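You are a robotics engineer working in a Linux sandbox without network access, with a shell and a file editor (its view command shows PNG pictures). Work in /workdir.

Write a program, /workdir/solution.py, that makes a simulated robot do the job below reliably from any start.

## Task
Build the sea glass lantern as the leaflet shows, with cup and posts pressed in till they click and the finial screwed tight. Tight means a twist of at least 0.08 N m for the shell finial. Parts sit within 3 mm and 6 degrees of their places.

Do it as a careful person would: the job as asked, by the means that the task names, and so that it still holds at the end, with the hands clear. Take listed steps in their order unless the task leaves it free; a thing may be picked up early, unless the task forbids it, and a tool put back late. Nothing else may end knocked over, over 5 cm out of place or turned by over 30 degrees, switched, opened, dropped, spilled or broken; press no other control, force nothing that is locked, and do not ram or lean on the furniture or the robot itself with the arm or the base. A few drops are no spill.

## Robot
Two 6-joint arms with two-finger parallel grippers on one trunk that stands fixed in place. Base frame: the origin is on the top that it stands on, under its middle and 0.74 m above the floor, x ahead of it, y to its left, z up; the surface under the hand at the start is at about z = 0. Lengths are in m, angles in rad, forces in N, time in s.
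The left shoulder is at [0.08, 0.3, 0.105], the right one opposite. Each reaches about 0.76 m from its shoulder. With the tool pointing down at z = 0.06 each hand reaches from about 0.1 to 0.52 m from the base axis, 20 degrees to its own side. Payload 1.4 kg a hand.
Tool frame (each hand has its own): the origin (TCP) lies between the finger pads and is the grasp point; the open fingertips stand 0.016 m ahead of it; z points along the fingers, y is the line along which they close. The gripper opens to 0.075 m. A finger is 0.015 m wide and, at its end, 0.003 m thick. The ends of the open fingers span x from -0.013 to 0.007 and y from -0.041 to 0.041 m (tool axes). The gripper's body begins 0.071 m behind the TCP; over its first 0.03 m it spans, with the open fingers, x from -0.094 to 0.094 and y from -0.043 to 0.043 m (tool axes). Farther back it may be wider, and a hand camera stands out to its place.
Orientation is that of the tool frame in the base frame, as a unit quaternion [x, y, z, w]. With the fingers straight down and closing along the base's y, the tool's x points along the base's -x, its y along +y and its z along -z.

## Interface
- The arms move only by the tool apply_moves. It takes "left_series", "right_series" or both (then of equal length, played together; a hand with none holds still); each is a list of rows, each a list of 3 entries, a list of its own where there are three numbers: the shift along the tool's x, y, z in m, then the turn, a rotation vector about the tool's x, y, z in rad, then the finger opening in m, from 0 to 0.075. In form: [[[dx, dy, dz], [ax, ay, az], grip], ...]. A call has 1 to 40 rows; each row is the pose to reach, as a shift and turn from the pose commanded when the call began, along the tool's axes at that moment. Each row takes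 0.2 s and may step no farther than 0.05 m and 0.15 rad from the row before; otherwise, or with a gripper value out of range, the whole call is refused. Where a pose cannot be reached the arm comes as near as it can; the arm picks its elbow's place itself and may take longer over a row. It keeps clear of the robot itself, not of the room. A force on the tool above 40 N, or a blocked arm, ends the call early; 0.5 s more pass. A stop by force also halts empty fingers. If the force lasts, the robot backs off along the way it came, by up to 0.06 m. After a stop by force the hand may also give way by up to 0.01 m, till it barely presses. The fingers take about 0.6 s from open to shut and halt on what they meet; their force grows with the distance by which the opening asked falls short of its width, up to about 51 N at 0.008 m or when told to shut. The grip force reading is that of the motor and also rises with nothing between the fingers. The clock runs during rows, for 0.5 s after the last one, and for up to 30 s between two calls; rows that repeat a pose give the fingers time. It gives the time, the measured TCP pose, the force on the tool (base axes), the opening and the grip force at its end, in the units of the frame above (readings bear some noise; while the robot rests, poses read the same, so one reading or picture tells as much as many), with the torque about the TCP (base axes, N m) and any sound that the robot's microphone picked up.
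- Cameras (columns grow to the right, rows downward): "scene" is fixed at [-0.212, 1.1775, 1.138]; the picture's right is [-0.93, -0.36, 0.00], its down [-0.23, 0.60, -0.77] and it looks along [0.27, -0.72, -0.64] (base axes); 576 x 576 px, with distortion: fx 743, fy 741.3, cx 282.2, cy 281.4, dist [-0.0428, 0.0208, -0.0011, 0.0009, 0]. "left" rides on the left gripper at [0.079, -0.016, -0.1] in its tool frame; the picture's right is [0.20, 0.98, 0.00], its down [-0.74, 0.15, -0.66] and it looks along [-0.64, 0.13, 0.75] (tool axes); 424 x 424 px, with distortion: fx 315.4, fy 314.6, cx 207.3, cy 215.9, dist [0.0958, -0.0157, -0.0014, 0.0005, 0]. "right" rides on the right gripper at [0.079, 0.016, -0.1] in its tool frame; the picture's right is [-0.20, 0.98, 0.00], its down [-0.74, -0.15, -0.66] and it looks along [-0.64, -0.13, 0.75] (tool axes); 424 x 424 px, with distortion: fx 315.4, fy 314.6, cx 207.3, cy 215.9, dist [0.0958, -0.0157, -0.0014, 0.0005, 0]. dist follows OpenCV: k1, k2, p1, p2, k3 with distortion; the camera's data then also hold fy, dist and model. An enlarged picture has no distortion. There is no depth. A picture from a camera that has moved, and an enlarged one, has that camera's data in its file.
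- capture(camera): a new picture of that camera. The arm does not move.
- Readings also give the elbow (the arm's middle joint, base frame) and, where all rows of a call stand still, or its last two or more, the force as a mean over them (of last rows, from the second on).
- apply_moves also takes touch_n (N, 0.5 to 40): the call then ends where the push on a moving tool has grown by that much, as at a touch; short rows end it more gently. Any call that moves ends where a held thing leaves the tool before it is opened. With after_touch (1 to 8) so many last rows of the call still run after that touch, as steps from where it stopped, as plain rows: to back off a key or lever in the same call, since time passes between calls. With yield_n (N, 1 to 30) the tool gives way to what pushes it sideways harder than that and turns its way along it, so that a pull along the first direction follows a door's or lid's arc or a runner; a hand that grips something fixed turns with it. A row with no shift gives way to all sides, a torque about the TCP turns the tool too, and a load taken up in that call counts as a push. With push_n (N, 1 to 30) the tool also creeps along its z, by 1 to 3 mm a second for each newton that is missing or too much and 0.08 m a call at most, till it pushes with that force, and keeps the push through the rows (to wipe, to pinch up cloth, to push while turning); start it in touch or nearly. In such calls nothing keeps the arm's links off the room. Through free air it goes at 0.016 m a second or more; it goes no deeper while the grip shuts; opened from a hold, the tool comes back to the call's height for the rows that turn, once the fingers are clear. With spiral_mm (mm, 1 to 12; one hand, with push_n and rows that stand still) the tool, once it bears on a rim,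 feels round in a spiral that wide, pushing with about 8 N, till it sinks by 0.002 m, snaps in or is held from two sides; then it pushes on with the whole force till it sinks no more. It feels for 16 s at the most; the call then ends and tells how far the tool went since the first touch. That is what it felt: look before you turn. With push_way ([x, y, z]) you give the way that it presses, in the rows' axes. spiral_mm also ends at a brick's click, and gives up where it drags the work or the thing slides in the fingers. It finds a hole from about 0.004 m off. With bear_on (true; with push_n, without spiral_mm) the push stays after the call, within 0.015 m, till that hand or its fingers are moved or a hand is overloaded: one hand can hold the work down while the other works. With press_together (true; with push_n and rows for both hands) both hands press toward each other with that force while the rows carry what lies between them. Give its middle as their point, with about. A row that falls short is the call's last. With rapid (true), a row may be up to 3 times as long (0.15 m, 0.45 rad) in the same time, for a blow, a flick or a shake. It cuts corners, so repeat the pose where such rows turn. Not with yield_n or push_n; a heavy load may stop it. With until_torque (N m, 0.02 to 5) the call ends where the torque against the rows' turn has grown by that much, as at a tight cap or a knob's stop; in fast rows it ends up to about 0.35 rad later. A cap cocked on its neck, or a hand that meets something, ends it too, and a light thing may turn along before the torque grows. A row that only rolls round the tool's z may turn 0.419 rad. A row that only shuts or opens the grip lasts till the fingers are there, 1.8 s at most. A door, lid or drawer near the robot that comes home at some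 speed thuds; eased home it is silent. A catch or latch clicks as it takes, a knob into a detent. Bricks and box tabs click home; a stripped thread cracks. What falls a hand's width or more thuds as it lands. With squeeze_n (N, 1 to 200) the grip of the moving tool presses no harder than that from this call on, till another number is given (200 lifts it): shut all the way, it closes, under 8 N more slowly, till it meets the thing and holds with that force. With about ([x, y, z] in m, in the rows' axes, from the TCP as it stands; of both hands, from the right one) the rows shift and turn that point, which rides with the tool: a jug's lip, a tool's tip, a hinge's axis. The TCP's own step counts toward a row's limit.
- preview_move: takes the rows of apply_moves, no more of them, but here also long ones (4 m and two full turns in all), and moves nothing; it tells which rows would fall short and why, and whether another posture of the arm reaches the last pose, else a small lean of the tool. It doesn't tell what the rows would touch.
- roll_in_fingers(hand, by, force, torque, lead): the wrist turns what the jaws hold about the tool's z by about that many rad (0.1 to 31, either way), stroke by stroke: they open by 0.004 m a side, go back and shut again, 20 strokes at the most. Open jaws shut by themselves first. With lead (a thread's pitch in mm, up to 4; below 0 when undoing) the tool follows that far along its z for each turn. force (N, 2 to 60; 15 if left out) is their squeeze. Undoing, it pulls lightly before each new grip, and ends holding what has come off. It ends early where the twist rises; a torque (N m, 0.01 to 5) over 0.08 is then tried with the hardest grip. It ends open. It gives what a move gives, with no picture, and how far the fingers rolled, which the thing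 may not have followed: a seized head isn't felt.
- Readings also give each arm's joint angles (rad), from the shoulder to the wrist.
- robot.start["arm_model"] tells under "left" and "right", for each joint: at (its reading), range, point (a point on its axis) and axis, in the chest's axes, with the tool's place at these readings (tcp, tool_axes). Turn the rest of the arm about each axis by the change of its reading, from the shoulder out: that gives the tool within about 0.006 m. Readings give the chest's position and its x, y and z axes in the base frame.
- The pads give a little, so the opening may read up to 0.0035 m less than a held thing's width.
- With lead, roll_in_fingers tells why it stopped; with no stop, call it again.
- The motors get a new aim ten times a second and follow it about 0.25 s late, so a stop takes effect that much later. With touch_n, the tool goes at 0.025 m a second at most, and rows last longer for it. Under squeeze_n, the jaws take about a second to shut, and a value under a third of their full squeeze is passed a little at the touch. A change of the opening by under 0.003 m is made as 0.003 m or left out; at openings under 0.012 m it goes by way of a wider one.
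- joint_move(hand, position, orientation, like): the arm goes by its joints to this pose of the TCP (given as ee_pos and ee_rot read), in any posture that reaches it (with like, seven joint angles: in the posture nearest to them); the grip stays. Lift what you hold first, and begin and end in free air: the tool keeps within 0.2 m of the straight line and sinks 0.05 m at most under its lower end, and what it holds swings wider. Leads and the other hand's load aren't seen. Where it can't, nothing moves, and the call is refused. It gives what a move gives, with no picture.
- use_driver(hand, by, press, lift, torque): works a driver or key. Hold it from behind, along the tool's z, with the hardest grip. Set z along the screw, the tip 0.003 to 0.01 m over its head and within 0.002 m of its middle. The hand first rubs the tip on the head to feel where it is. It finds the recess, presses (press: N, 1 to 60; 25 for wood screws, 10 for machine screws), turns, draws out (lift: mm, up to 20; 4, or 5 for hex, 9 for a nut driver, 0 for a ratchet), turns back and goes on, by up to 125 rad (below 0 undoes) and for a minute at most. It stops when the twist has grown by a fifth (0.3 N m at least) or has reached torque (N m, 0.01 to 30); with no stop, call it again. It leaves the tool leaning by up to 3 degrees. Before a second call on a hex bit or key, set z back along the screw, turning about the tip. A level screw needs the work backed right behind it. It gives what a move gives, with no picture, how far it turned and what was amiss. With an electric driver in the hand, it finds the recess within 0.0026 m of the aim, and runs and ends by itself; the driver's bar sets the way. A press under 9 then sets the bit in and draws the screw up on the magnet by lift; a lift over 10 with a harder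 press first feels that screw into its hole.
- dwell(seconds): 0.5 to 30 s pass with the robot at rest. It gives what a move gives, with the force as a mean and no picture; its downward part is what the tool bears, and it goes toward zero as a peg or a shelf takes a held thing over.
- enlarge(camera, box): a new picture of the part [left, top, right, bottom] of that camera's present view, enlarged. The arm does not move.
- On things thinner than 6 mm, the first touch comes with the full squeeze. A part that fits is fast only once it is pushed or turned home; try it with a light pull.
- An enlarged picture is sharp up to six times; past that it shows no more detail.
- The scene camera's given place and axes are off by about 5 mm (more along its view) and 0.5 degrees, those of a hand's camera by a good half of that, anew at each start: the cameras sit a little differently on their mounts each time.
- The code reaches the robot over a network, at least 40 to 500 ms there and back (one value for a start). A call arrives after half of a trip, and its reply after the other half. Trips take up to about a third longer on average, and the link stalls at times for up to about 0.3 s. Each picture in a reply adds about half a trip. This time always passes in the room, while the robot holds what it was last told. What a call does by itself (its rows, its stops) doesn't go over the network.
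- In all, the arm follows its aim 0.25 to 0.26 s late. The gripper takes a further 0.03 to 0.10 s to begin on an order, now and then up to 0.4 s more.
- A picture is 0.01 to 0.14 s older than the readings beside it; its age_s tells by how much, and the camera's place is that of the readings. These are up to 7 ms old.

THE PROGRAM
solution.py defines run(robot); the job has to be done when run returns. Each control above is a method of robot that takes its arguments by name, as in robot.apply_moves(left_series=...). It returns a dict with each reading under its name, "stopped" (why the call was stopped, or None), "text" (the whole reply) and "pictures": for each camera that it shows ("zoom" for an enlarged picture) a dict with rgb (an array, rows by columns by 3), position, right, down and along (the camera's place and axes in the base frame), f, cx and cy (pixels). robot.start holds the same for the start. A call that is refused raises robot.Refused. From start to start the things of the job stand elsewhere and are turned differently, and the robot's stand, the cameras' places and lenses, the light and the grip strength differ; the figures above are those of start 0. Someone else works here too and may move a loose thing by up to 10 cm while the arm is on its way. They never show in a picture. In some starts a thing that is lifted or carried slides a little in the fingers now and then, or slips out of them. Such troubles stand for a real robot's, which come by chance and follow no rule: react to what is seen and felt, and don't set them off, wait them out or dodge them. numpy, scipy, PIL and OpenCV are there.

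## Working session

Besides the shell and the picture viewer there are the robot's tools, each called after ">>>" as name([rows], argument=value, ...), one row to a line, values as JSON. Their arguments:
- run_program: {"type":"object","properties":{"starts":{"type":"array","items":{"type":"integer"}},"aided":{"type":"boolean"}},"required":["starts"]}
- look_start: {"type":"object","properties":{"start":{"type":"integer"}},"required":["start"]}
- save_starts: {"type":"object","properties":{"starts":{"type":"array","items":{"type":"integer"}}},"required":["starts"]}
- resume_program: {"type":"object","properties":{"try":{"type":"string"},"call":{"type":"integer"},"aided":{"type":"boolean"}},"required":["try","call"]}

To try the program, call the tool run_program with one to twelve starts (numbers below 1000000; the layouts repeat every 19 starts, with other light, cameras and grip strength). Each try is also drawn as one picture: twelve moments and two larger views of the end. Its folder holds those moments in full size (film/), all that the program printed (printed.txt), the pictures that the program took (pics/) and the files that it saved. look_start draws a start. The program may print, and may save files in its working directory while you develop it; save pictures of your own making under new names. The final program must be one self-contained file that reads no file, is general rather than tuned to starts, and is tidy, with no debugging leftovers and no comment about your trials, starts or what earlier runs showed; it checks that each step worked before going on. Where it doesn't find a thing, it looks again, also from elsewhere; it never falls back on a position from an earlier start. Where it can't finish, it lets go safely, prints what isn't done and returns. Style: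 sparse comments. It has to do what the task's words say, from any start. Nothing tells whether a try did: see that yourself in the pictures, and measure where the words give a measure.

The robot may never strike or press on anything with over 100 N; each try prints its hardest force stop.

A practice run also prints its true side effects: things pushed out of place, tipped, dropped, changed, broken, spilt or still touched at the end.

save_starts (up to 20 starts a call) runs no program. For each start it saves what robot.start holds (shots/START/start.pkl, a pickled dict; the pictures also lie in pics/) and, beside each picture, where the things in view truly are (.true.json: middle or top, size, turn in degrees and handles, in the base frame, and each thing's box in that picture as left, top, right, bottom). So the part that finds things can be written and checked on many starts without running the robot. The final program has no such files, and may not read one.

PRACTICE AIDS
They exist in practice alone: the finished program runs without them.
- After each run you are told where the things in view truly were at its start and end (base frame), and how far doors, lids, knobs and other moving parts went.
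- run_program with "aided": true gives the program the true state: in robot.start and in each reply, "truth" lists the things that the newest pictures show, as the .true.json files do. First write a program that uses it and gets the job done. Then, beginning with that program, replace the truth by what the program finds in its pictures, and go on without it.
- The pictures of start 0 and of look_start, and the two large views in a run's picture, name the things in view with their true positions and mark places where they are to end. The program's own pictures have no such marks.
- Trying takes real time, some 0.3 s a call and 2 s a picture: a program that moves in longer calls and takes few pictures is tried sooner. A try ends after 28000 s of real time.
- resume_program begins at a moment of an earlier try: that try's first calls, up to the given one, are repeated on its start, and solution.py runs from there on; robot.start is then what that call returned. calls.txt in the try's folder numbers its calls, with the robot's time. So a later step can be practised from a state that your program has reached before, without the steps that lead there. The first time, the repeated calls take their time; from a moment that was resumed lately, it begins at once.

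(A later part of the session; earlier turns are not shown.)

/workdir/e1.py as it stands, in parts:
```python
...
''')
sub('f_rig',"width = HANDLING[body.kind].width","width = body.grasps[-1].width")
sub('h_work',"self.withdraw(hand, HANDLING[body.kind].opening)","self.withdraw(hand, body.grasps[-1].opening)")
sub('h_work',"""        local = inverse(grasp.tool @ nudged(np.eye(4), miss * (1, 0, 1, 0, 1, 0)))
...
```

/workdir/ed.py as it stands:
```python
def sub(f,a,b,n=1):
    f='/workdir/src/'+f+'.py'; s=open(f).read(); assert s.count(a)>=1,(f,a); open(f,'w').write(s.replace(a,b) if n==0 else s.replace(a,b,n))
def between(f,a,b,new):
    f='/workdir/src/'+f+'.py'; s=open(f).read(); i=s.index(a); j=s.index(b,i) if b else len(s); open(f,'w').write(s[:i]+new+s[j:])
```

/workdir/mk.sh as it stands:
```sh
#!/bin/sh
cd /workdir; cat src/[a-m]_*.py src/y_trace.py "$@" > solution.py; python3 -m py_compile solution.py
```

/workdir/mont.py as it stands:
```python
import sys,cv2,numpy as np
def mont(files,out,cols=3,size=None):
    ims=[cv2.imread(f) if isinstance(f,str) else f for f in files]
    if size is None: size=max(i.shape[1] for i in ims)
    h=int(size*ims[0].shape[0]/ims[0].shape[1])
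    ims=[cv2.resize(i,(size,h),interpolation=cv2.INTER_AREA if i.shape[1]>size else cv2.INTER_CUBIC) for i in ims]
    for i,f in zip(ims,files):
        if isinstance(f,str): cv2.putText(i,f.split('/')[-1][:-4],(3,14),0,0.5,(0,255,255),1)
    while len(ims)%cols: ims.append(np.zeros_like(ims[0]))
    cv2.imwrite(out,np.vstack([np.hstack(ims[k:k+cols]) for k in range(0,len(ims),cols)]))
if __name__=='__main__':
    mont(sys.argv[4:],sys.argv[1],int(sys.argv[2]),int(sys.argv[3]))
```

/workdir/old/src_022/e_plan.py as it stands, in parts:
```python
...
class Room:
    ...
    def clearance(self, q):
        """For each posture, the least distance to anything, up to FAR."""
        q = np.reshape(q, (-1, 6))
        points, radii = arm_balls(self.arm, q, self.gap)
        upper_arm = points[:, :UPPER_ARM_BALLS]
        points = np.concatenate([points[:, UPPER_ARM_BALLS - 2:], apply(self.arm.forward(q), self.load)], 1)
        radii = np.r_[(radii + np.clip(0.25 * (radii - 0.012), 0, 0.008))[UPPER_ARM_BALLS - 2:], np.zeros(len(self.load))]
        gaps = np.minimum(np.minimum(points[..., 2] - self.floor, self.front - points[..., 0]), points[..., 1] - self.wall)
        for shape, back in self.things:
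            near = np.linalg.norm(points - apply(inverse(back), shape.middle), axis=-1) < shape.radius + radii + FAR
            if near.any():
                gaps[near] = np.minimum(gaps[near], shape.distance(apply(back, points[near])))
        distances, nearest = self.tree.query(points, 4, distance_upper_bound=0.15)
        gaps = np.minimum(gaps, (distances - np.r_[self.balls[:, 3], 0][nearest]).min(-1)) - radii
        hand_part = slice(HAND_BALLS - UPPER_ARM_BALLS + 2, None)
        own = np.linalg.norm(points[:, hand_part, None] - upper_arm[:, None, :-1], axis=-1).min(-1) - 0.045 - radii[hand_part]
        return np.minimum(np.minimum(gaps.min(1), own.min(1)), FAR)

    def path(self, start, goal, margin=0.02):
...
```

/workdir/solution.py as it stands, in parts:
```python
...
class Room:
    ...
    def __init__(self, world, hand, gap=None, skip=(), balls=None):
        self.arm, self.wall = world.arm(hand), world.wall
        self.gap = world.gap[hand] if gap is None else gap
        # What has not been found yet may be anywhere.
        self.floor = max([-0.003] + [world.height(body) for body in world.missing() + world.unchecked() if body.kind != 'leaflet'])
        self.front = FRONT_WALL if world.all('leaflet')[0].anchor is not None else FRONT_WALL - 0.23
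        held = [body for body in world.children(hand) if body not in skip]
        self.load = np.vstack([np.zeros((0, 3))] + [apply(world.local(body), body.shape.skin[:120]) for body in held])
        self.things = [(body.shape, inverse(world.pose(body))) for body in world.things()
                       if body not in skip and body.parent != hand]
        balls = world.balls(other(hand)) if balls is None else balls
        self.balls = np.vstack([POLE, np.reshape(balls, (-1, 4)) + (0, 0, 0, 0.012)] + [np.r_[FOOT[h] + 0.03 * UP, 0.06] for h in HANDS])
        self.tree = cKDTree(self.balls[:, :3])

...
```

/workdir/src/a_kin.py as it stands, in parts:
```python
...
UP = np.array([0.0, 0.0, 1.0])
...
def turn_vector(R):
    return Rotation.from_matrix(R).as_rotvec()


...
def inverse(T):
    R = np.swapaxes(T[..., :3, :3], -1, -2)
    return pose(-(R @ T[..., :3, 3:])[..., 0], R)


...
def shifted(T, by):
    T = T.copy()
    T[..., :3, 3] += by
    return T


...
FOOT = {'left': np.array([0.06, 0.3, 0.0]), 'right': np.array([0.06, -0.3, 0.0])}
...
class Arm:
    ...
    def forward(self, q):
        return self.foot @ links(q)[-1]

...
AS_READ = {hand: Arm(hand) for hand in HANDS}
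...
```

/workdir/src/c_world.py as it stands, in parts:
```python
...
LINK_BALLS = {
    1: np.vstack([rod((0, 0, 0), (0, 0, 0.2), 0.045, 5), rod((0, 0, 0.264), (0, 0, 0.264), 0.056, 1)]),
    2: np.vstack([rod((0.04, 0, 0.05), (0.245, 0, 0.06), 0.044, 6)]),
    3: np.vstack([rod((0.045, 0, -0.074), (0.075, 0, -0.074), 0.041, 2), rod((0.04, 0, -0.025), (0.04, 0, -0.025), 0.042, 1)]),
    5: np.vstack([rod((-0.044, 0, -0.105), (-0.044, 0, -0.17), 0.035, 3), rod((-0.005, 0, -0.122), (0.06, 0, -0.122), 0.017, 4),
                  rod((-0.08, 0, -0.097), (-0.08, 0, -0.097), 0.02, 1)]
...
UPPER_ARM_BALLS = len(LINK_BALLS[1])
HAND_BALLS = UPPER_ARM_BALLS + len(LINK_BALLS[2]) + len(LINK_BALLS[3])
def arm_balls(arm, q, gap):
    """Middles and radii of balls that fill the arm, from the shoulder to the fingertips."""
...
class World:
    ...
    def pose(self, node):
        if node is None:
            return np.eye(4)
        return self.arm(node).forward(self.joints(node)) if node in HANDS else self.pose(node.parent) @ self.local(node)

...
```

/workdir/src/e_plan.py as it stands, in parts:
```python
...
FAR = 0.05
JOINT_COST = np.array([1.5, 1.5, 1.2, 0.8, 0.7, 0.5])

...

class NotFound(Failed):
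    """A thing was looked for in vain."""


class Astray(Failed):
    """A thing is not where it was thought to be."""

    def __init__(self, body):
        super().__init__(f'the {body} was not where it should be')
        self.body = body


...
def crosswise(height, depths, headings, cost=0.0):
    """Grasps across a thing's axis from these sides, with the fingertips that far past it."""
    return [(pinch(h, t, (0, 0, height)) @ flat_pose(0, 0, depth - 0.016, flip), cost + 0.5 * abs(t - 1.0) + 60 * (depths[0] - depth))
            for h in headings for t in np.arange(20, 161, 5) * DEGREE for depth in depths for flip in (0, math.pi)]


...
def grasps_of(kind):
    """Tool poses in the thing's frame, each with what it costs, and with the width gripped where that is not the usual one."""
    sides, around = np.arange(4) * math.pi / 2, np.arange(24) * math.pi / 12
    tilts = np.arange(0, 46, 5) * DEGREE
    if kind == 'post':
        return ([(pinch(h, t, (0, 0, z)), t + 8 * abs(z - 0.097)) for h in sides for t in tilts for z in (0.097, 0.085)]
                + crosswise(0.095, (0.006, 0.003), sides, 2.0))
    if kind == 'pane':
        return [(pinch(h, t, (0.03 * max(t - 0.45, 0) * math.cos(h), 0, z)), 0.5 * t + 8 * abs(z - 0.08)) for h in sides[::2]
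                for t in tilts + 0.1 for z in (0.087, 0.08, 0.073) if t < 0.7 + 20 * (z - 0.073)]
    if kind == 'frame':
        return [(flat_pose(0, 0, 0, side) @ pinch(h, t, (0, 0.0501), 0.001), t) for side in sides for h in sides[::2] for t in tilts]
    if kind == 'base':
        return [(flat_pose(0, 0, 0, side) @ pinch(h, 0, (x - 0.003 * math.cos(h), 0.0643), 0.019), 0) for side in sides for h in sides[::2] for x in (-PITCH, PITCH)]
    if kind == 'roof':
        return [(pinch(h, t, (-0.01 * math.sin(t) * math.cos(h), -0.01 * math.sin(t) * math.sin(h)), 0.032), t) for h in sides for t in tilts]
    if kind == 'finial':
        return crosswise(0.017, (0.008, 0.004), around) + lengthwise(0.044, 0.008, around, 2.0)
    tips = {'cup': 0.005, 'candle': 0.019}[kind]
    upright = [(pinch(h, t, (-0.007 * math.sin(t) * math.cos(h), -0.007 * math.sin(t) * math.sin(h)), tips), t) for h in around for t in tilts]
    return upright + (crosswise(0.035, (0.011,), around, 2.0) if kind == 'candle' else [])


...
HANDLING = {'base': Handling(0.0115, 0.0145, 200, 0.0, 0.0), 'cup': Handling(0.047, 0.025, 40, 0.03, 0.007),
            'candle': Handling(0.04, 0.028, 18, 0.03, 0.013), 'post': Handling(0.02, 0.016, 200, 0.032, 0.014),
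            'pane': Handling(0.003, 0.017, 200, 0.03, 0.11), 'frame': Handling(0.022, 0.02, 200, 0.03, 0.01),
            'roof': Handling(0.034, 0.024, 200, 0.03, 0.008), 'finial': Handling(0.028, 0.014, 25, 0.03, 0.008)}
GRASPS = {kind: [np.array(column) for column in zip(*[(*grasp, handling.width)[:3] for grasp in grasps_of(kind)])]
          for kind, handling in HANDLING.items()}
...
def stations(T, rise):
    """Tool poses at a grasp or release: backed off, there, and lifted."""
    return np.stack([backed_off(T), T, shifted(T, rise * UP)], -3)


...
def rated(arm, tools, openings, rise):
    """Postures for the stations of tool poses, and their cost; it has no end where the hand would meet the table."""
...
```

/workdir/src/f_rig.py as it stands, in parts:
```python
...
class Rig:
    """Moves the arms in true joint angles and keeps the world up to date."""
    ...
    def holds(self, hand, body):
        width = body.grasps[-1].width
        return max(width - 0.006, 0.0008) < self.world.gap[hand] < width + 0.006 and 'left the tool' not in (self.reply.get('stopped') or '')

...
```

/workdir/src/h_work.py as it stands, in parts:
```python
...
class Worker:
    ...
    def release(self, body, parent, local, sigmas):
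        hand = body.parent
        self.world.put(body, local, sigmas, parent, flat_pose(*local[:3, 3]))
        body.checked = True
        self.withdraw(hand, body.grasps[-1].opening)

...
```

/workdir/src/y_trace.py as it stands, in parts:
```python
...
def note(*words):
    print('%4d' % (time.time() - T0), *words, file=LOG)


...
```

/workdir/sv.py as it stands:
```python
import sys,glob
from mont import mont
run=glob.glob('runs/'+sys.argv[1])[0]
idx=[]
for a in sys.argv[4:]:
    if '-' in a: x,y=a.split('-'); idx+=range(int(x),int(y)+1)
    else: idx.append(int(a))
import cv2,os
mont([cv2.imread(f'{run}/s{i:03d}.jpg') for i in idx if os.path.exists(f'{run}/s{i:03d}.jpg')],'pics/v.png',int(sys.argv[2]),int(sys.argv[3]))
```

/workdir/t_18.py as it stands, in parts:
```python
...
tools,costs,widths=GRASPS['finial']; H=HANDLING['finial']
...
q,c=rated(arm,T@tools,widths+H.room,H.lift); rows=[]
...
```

```bash
cd /workdir && OMP_NUM_THREADS=1 python3 t_18.py | sed -n '/^left/,/components/p'; cat >> t_18.py <<'E'
print('which')
for i in np.flatnonzero(np.isfinite(c)&(widths>0.04))[:]:
    p,r=arm_balls(arm,q[i],widths[i]+H.room)
    print(np.round((T@tools[i])[:3,2],2),'wall',np.round((p[...,1]-r).min(1)+0.485,3),'floor',np.round((p[...,2]-r).min(1),3),'football',np.round((np.linalg.norm(p[:,HAND_BALLS:]-FOOT[hand]-0.03*UP,axis=-1)-r[HAND_BALLS:]-0.06).min(1),3))
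E
OMP_NUM_THREADS=1 python3 t_18.py | sed -n '/which/,$p'
```

```text
left 1
[-0.009 -0.025 -0.01 ] [ 0.276 -0.651 -0.707] [ 0.921  0.391 -0.   ] [-1.478  0.867  1.162  0.355  0.208  0.23 ]
right 7
[-0.005 -0.007 -0.006] [-0.101  0.238 -0.966] [0.921 0.391 0.   ] [-0.603 -0.324  2.605  1.093  0.133 -0.552]
[-0.004 -0.011 -0.01 ] [ 0. -0. -1.] [ 0.921  0.391 -0.   ] [-0.388 -0.626  2.671  1.109 -0.005 -0.782]
[-0.015 -0.016 -0.02 ] [ 0.101 -0.238 -0.966] [ 0.921  0.391 -0.   ] [ 0.017 -0.829  2.709  1.173 -0.242 -1.174]
[-0.013 -0.024 -0.02 ] [ 0.101 -0.238 -0.966] [-0.921 -0.391 -0.   ] [ 1.01  -0.627  2.743  1.183 -0.204  0.948]
[-0.014 -0.021 -0.025] [ 0. -0. -1.] [-0.921 -0.391 -0.   ] [ 0.531 -0.816  2.726  1.242  0.006  1.442]
[-0.01  -0.026 -0.017] [ 0.195 -0.46  -0.866] [-0.921 -0.391 -0.   ] [ 1.274 -0.285  2.726  1.118 -0.317  0.634]
components
which
[ 0.2  -0.46 -0.87] wall [0.074 0.077 0.056] floor [0.06  0.004 0.034] football [-0.005 -0.026 -0.017]
[ 0.1  -0.24 -0.97] wall [0.008 0.015 0.008] floor [0.061 0.005 0.035] football [ 0.001 -0.024 -0.013]
[ 0.1  -0.24 -0.97] wall [0.093 0.102 0.102] floor [0.061 0.005 0.035] football [ 0.001 -0.015 -0.006]
[ 0. -0. -1.] wall [0.044 0.042 0.042] floor [0.061 0.006 0.036] football [ 0.008 -0.021 -0.009]
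[ 0. -0. -1.] wall [0.074 0.074 0.074] floor [0.061 0.006 0.036] football [ 0.008 -0.011 -0.006]
[-0.1   0.24 -0.97] wall [0.002 0.021 0.021] floor [0.061 0.005 0.035] football [ 0.015 -0.007 -0.006]
[-0.2   0.46 -0.87] wall [-0.049 -0.016 -0.016] floor [0.06  0.004 0.034] football [ 0.023 -0.005 -0.006]
```

```bash
cd /workdir && python3 sv.py 020_start37 3 500 66-68
```

```text
(no output)
```

View /workdir/pics/v.png

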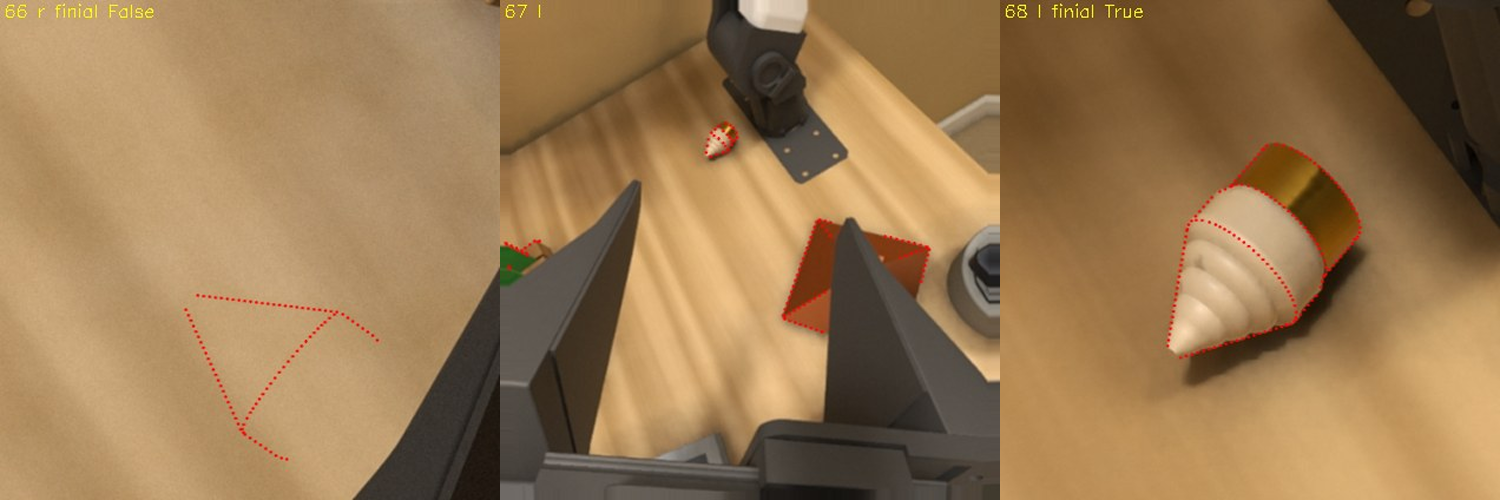

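```bash
cd /workdir && python3 - <<'E'
from ed import *
sub('e_plan',"np.r_[FOOT[h] + 0.03 * UP, 0.06]","np.r_[FOOT[h] + 0.03 * UP, 0.046]")
E
OMP_NUM_THREADS=1 python3 t_fin.py 18 17 11; ./mk.sh; python3 -m pyflakes solution.py 2>/dev/null | head
```

```text
18 wall -0.48 base [0.322 0.038] [ 0.1247 -0.3096] [0.9205 0.3907] None 0.1s
no arm can take the finial to its place
     1.6s
17 wall -0.58 base [ 0.3169 -0.102 ] [ 0.1595 -0.4069] [-0.0698  0.9976] ('right', 70, array([ 0.11, -0.33,  2.68,  1.08, -0.34,  1.53])) 0.0s
11 missing ['candle']
11 wall -0.48 base [0.366 0.029] [ 0.1099 -0.2339] [ 0.9613 -0.2756] ('right', 60, array([ 0.14,  0.04,  2.48,  1.12,  0.21, -0.37])) 0.0s
```

```bash
cd /workdir && OMP_NUM_THREADS=1 python3 t_18.py | sed -n '/^left/,/components/p' | head -5; cat >> t_18.py <<'E'
print('more')
for i in np.flatnonzero(np.isfinite(c)&(widths>0.04))[-2:-1]:
    p,r=arm_balls(arm,q[i],widths[i]+H.room); rr=r+np.clip(0.25*(r-0.012),0,0.008)
    print('wall',((p[...,1]-rr)+0.485).min(1),((p[...,1]-rr)+0.485).argmin(1),HAND_BALLS)
    own=np.linalg.norm(p[:,HAND_BALLS:,None]-p[:,None,:UPPER_ARM_BALLS-1],axis=-1).min(-1)-0.03-rr[HAND_BALLS:]; print(own.min(1),own.argmin(1))
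E
OMP_NUM_THREADS=1 python3 t_18.py | sed -n '/more/,$p'
```

```text
left 1
[ 0.005 -0.011  0.004] [ 0.276 -0.651 -0.707] [ 0.921  0.391 -0.   ] [-1.478  0.867  1.162  0.355  0.208  0.23 ]
right 7
[-0.005  0.007  0.003] [-0.101  0.238 -0.966] [0.921 0.391 0.   ] [-0.603 -0.324  2.605  1.093  0.133 -0.552]
[-0.004 -0.007 -0.01 ] [ 0. -0. -1.] [ 0.921  0.391 -0.   ] [-0.388 -0.626  2.671  1.109 -0.005 -0.782]
more
wall [-0.0049  0.0137  0.0138] [13 13 13] 15
[0.0143 0.009  0.0031] [ 94  12 111]
```

```bash
cd /workdir && cat > src/x_prev.py <<'E'


def run(robot):
    rig = Rig(robot)
    arm = AS_READ['right']
    T = pose((0.1247, -0.3096, 0.014), np.array([[-0.3907, 0, 0.9205], [0.9205, 0, 0.3907], [0, 1, 0]]))
    tools, costs, widths = GRASPS['finial']
    here = arm.forward(rig.aim['right'])
    rows = []
    for out in (0, 0.01, 0.02):
        G = shifted(T @ tools, out * T[:3, 2])
        q, c = rated(arm, G, widths + 0.014, 0.03)
        for i in np.flatnonzero(np.isfinite(c)):
            p, r = arm_balls(arm, q[i], widths[i] + 0.014)
            own = np.linalg.norm(p[:, HAND_BALLS:, None] - p[:, None, :UPPER_ARM_BALLS - 1], axis=-1).min(-1) - r[HAND_BALLS:]
            rows.append((own[1:].min(), out, widths[i], G[i], own[1:].min(0).argmin()))
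    rows.sort(key=lambda r: -r[0])
    for own, out, width, G, ball in [r for r in rows if r[0] > 0.018][::2][:45]:
        steps = inverse(here) @ stations(G, 0.03)
        series = [[S[:3, 3].tolist(), turn_vector(S[:3, :3]).tolist(), float(width + 0.014)] for S in steps]
        note('%.3f' % own, out, width, ball, G[:3, 2], robot.preview_move(right_series=series)['text'][:260].replace('\n', ' / '))
E
./mk.sh src/x_prev.py
```

```text
(no output)
```

>>> run_program(starts=[18])

```text
start 18: the program ran to its end; ended at 3 s after 45 calls; force stops 0; side effects: none; picture: runs/023_start18/film.png
truly, at the start (base frame, m): lantern base middle [0.367, 0.038, 0.017], turned -98.0 degrees; sea glass pane middle [0.42, -0.155, 0.057], turned 7.0 degrees; sea glass pane middle [0.43, -0.235, 0.057], turned 7.0 degrees; sea glass pane middle [0.425, -0.195, 0.057], turned 7.0 degrees; sea glass pane middle [0.435, -0.274, 0.057], turned 7.0 degrees; votive candle middle [0.188, 0.031, 0.025], turned -30.0 degrees; top frame middle [0.237, 0.377, 0.006], turned -75.0 degrees; lantern roof middle [0.162, -0.098, 0.03], turned 40.0 degrees; corner post middle [0.417, 0.334, 0.07], turned -101.0 degrees; corner post middle [0.408, 0.285, 0.07], turned -101.0 degrees; corner post middle [0.399, 0.236, 0.07], turned -101.0 degrees; corner post middle [0.389, 0.187, 0.07], turned -101.0 degrees; candle cup middle [0.227, 0.157, 0.012], turned 137.0 degrees; shell finial middle [0.145, -0.301, 0.014], turned -157.0 degrees; pane block middle [0.428, -0.215, 0.013], turned -83.0 degrees; post block middle [0.403, 0.26, 0.014], turned -101.0 degrees
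truly, at the end (base frame, m): lantern base middle [0.367, 0.038, 0.017], turned -98.0 degrees; sea glass pane middle [0.42, -0.155, 0.057], turned 7.0 degrees; sea glass pane middle [0.43, -0.235, 0.057], turned 7.0 degrees; sea glass pane middle [0.425, -0.195, 0.057], turned 7.0 degrees; sea glass pane middle [0.435, -0.274, 0.057], turned 7.0 degrees; votive candle middle [0.188, 0.031, 0.025], turned -30.0 degrees; top frame middle [0.237, 0.377, 0.006], turned -75.0 degrees; lantern roof middle [0.162, -0.098, 0.03], turned 40.0 degrees; corner post middle [0.417, 0.334, 0.07], turned -101.0 degrees; corner post middle [0.408, 0.285, 0.07], turned -101.0 degrees; corner post middle [0.399, 0.236, 0.07], turned -101.0 degrees; corner post middle [0.389, 0.187, 0.07], turned -101.0 degrees; candle cup middle [0.227, 0.157, 0.012], turned 137.0 degrees; shell finial middle [0.145, -0.301, 0.014], turned -157.0 degrees; pane block middle [0.428, -0.215, 0.013], turned -83.0 degrees; post block middle [0.403, 0.26, 0.014], turned -101.0 degrees
```

```bash
cd /workdir && cut -c1-230 runs/023_start18/log.txt
```

```text
   0 0.058 0.02 0.044 105 [-0.2   0.46 -0.87] every row is in reach
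   0 0.047 0.02 0.044 111 [-0.1   0.24 -0.97] right hand would fall short: row 2, 3 (row 2: the arm would meet the robot's body; short by 0.055 m and 0.0 rad; no clear posture reaches the last pose from here; it does with the tool
   0 0.040 0.01 0.044 111 [-0.1   0.24 -0.97] right hand would fall short: row 1, 2, 3 (row 1: the arm would meet the robot's body; short by 0.004 m and 0.017 rad; no clear posture reaches the last pose from here; it does with the
   0 0.040 0.02 0.028 23 [-0.55  0.01 -0.84] every row is in reach
   0 0.037 0.01 0.028 23 [-0.61 -0.03 -0.79] every row is in reach
   0 0.036 0.01 0.028 23 [-0.61 -0.03 -0.79] every row is in reach
   0 0.035 0.02 0.028 23 [-0.48  0.05 -0.88] every row is in reach
   0 0.034 0 0.044 111 [-0.1   0.24 -0.97] right hand would fall short: row 1, 2, 3 (row 1: the arm would meet the robot's body; short by 0.01 m and 0.052 rad; no clear posture reaches the last pose from here)
   1 0.033 0 0.028 23 [-0.61 -0.03 -0.79] every row is in reach
   1 0.033 0.01 0.028 23 [-0.55  0.01 -0.84] every row is in reach
   1 0.032 0 0.028 23 [-0.61 -0.03 -0.79] every row is in reach
   1 0.030 0.02 0.028 23 [-0.53 -0.22 -0.82] every row is in reach
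   1 0.030 0.01 0.028 23 [-0.48  0.05 -0.88] right hand would fall short: row 2 (row 2: the arm would meet the robot's body; short by 0.007 m and 0.0 rad; another posture of the arm reaches the last pose)
   1 0.029 0.02 0.044 111 [ 0.1  -0.24 -0.97] right hand would fall short: row 1, 2, 3 (row 1: the arm would meet the robot's body; short by 0.024 m and 0.122 rad; no clear posture reaches the last pose from here; it does with the
   1 0.029 0 0.028 23 [ 0.06  0.3  -0.95] right hand would fall short: row 1, 2, 3 (row 1: the arm would meet the robot's body; short by 0.011 m and 0.017 rad; no clear posture reaches the last pose from here; it does with the too
   1 0.029 0.01 0.044 111 [ 0. -0. -1.] right hand would fall short: row 1, 2, 3 (row 1: the arm would meet the robot's body; short by 0.019 m and 0.087 rad; no clear posture reaches the last pose from here)
   1 0.029 0.01 0.028 23 [ 0.22  0.36 -0.91] right hand would fall short: row 1, 2, 3 (row 1: the arm would meet the robot's body; short by 0.016 m and 0.035 rad; no clear posture reaches the last pose from here; it does with the 
   1 0.028 0 0.028 23 [-0.55  0.01 -0.84] right hand would fall short: row 2 (row 2: the arm would meet the robot's body; short by 0.01 m and 0.0 rad; another posture of the arm reaches the last pose)
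   2 0.028 0 0.028 22 [ 0.14  0.33 -0.93] right hand would fall short: row 1, 2, 3 (row 1: the arm would meet the robot's body; short by 0.018 m and 0.035 rad; no clear posture reaches the last pose from here; it does with the too
   2 0.027 0.01 0.028 23 [-0.59 -0.25 -0.77] every row is in reach
   2 0.027 0.01 0.028 22 [ 0.3   0.38 -0.88] right hand would fall short: row 1, 2, 3 (row 1: the arm would meet the robot's body; short by 0.059 m and 0.14 rad; no clear posture reaches the last pose from here; it does with the t
   2 0.026 0 0.028 23 [-0.02  0.27 -0.96] right hand would fall short: row 1, 2, 3 (row 1: the arm would meet the robot's body; short by 0.005 m and 0.017 rad; no clear posture reaches the last pose from here; it does with the too
   2 0.026 0.02 0.028 23 [-0.46 -0.2  -0.87] right hand would fall short: row 2 (row 2: the arm would meet the robot's body; short by 0.004 m and 0.0 rad; another posture of the arm reaches the last pose)
   2 0.026 0 0.028 23 [-0.48  0.05 -0.88] right hand would fall short: row 2 (row 2: the arm would meet the robot's body; short by 0.015 m and 0.0 rad; another posture of the arm reaches the last pose)
   2 0.026 0.02 0.044 65 [ 0. -0. -1.] right hand would fall short: row 1, 2, 3 (row 1: the arm would meet the robot's body; short by 0.017 m and 0.14 rad; no clear posture reaches the last pose from here)
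   2 0.025 0 0.028 23 [-0.1   0.24 -0.97] right hand would fall short: row 2, 3 (row 2: the arm would meet the robot's body; short by 0.045 m and 0.0 rad; no clear posture reaches the last pose from here; it does with the tool tur
   2 0.025 0.01 0.028 23 [-0.45 -0.42 -0.79] right hand would fall short: row 2 (row 2: the arm would meet the robot's body; short by 0.011 m and 0.0 rad; another posture of the arm reaches the last pose)
   3 0.025 0.02 0.028 23 [ 0.3   0.38 -0.88] right hand would fall short: row 1, 2, 3 (row 1: the arm would meet the robot's body; short by 0.014 m and 0.035 rad; no clear posture reaches the last pose from here; it does with the 
   3 0.025 0.01 0.028 23 [-0.41  0.09 -0.91] right hand would fall short: row 2, 3 (row 2: the arm would meet the robot's body; short by 0.019 m and 0.0 rad; no clear posture reaches the last pose from here; it does with the tool 
   3 0.024 0 0.028 23 [-0.48  0.05 -0.88] right hand would fall short: row 2, 3 (row 2: the arm would meet the robot's body; short by 0.019 m and 0.0 rad; another posture of the arm reaches the last pose)
   3 0.024 0.01 0.028 23 [ 0.14  0.33 -0.93] right hand would fall short: row 1, 2, 3 (row 1: the arm would meet the robot's body; short by 0.009 m and 0.017 rad; no clear posture reaches the last pose from here; it does with the 
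   3 0.023 0.01 0.028 23 [-0.53 -0.22 -0.82] right hand would fall short: row 2 (row 2: the arm would meet the robot's body; short by 0.008 m and 0.0 rad; another posture of the arm reaches the last pose)
   3 0.023 0.01 0.028 23 [-0.1   0.24 -0.97] right hand would fall short: row 2, 3 (row 2: the arm would meet the robot's body; short by 0.043 m and 0.0 rad; no clear posture reaches the last pose from here; it does with the tool 
   3 0.023 0 0.028 23 [-0.18  0.2  -0.96] right hand would fall short: row 2, 3 (row 2: the arm would meet the robot's body; short by 0.039 m and 0.0 rad; no clear posture reaches the last pose from here; it does with the tool tur
   3 0.023 0.01 0.028 23 [ 0.06  0.3  -0.95] right hand would fall short: row 2, 3 (row 2: the arm would meet the robot's body; short by 0.058 m and 0.0 rad; no clear posture reaches the last pose from here; it does with the tool 
   3 0.023 0.02 0.028 23 [ 0.3   0.38 -0.88] right hand would fall short: row 1, 2, 3 (row 1: the arm would meet the robot's body; short by 0.056 m and 0.122 rad; no clear posture reaches the last pose from here; it does with the 
   3 0.022 0.01 0.028 23 [-0.34  0.13 -0.93] right hand would fall short: row 2, 3 (row 2: the arm would meet the robot's body; short by 0.029 m and 0.0 rad; no clear posture reaches the last pose from here; it does with the tool 
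   4 0.022 0.01 0.028 23 [-0.26  0.17 -0.95] right hand would fall short: row 2, 3 (row 2: the arm would meet the robot's body; short by 0.033 m and 0.0 rad; no clear posture reaches the last pose from here; it does with the tool 
   4 0.022 0.02 0.028 23 [-0.1   0.24 -0.97] right hand would fall short: row 2, 3 (row 2: the arm would meet the robot's body; short by 0.043 m and 0.0 rad; no clear posture reaches the last pose from here; it does with the tool 
   4 0.021 0 0.028 22 [ 0.22  0.36 -0.91] right hand would fall short: row 1, 2, 3 (row 1: the arm would meet the robot's body; short by 0.024 m and 0.052 rad; no clear posture reaches the last pose from here)
   4 0.021 0 0.028 23 [-0.26  0.17 -0.95] right hand would fall short: row 2, 3 (row 2: the arm would meet the robot's body; short by 0.035 m and 0.0 rad; no clear posture reaches the last pose from here; it does with the tool tur
   4 0.021 0.02 0.028 23 [ 0.22  0.36 -0.91] right hand would fall short: row 1, 2, 3 (row 1: the arm would meet the robot's body; short by 0.007 m and 0.017 rad; no clear posture reaches the last pose from here; it does with the 
   4 0.021 0.02 0.028 23 [ 0.22  0.36 -0.91] right hand would fall short: row 1, 2, 3 (row 1: the arm would meet the robot's body; short by 0.007 m and 0.017 rad; no clear posture reaches the last pose from here; it does with the 
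   4 0.020 0.01 0.044 111 [ 0.1  -0.24 -0.97] right hand would fall short: row 1, 2, 3 (row 1: the arm would meet the robot's body; short by 0.031 m and 0.157 rad; no clear posture reaches the last pose from here)
   4 0.020 0 0.028 23 [-0.59 -0.25 -0.77] right hand would fall short: row 2, 3 (row 2: the arm would meet the robot's body; short by 0.008 m and 0.0 rad; no clear posture reaches the last pose from here; it does with the tool tur
```

```bash
cd /workdir && cp old/src_022/e_plan.py src/e_plan.py && python3 - <<'E'
from ed import *
sub('e_plan',"class Astray",'''class NotFound(Failed):
    """A thing was looked for in vain."""


class Astray''')
sub('e_plan',"np.r_[FOOT[h] + 0.03 * UP, 0.06]","np.r_[FOOT[h] + 0.03 * UP, 0.046]")
sub('e_plan',"""axis=-1).min(-1) - 0.045 - radii[hand_part]
""","""axis=-1).min(-1) - 0.045 - radii[hand_part]
        own[:, len(LINK_BALLS[5])] += CAMERA_LEEWAY
""")
sub('e_plan',"JOINT_COST =","CAMERA_LEEWAY = 0.019\nJOINT_COST =")
sub('e_plan',"return crosswise(0.017, (0.008, 0.004), around)","return crosswise(0.017, (0.008, 0.004), around) + crosswise(0.023, (0.008,), around, 0.2)")
sub('f_rig',"width = body.grasps[-1].width","width = HANDLING[body.kind].width")
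sub('h_work',"body.grasps[-1].opening","HANDLING[body.kind].opening")
sub('k_job',"body.grasps[-1].opening","HANDLING[body.kind].opening",0)
E
OMP_NUM_THREADS=1 python3 t_fin.py 18 17 11 16; ./mk.sh
```

```text
18 wall -0.48 base [0.322 0.038] [ 0.1247 -0.3096] [0.9205 0.3907] ('right', 55, array([0.1 , 0.25, 2.33, 1.23, 0.03, 0.39])) 0.1s
17 wall -0.58 base [ 0.3169 -0.102 ] [ 0.1595 -0.4069] [-0.0698  0.9976] None 0.1s
     relay finial [ 0.2044 -0.3956  0.014 ] [0.7071 0.7071 0.    ]
     take right [-0.8  -0.51  2.61  0.92 -0.12 -0.69]
     0.5s
11 missing ['candle']
11 wall -0.48 base [0.366 0.029] [ 0.1099 -0.2339] [ 0.9613 -0.2756] ('right', 60, array([ 0.14,  0.04,  2.48,  1.12,  0.21, -0.37])) 0.0s
16 wall -0.48 base [0.257 0.028] [ 0.1537 -0.3716] [0.9205 0.3907] ('right', 65, array([-0.1 ,  0.08,  2.37,  1.1 , -0.2 ,  0.46])) 0.0s
```

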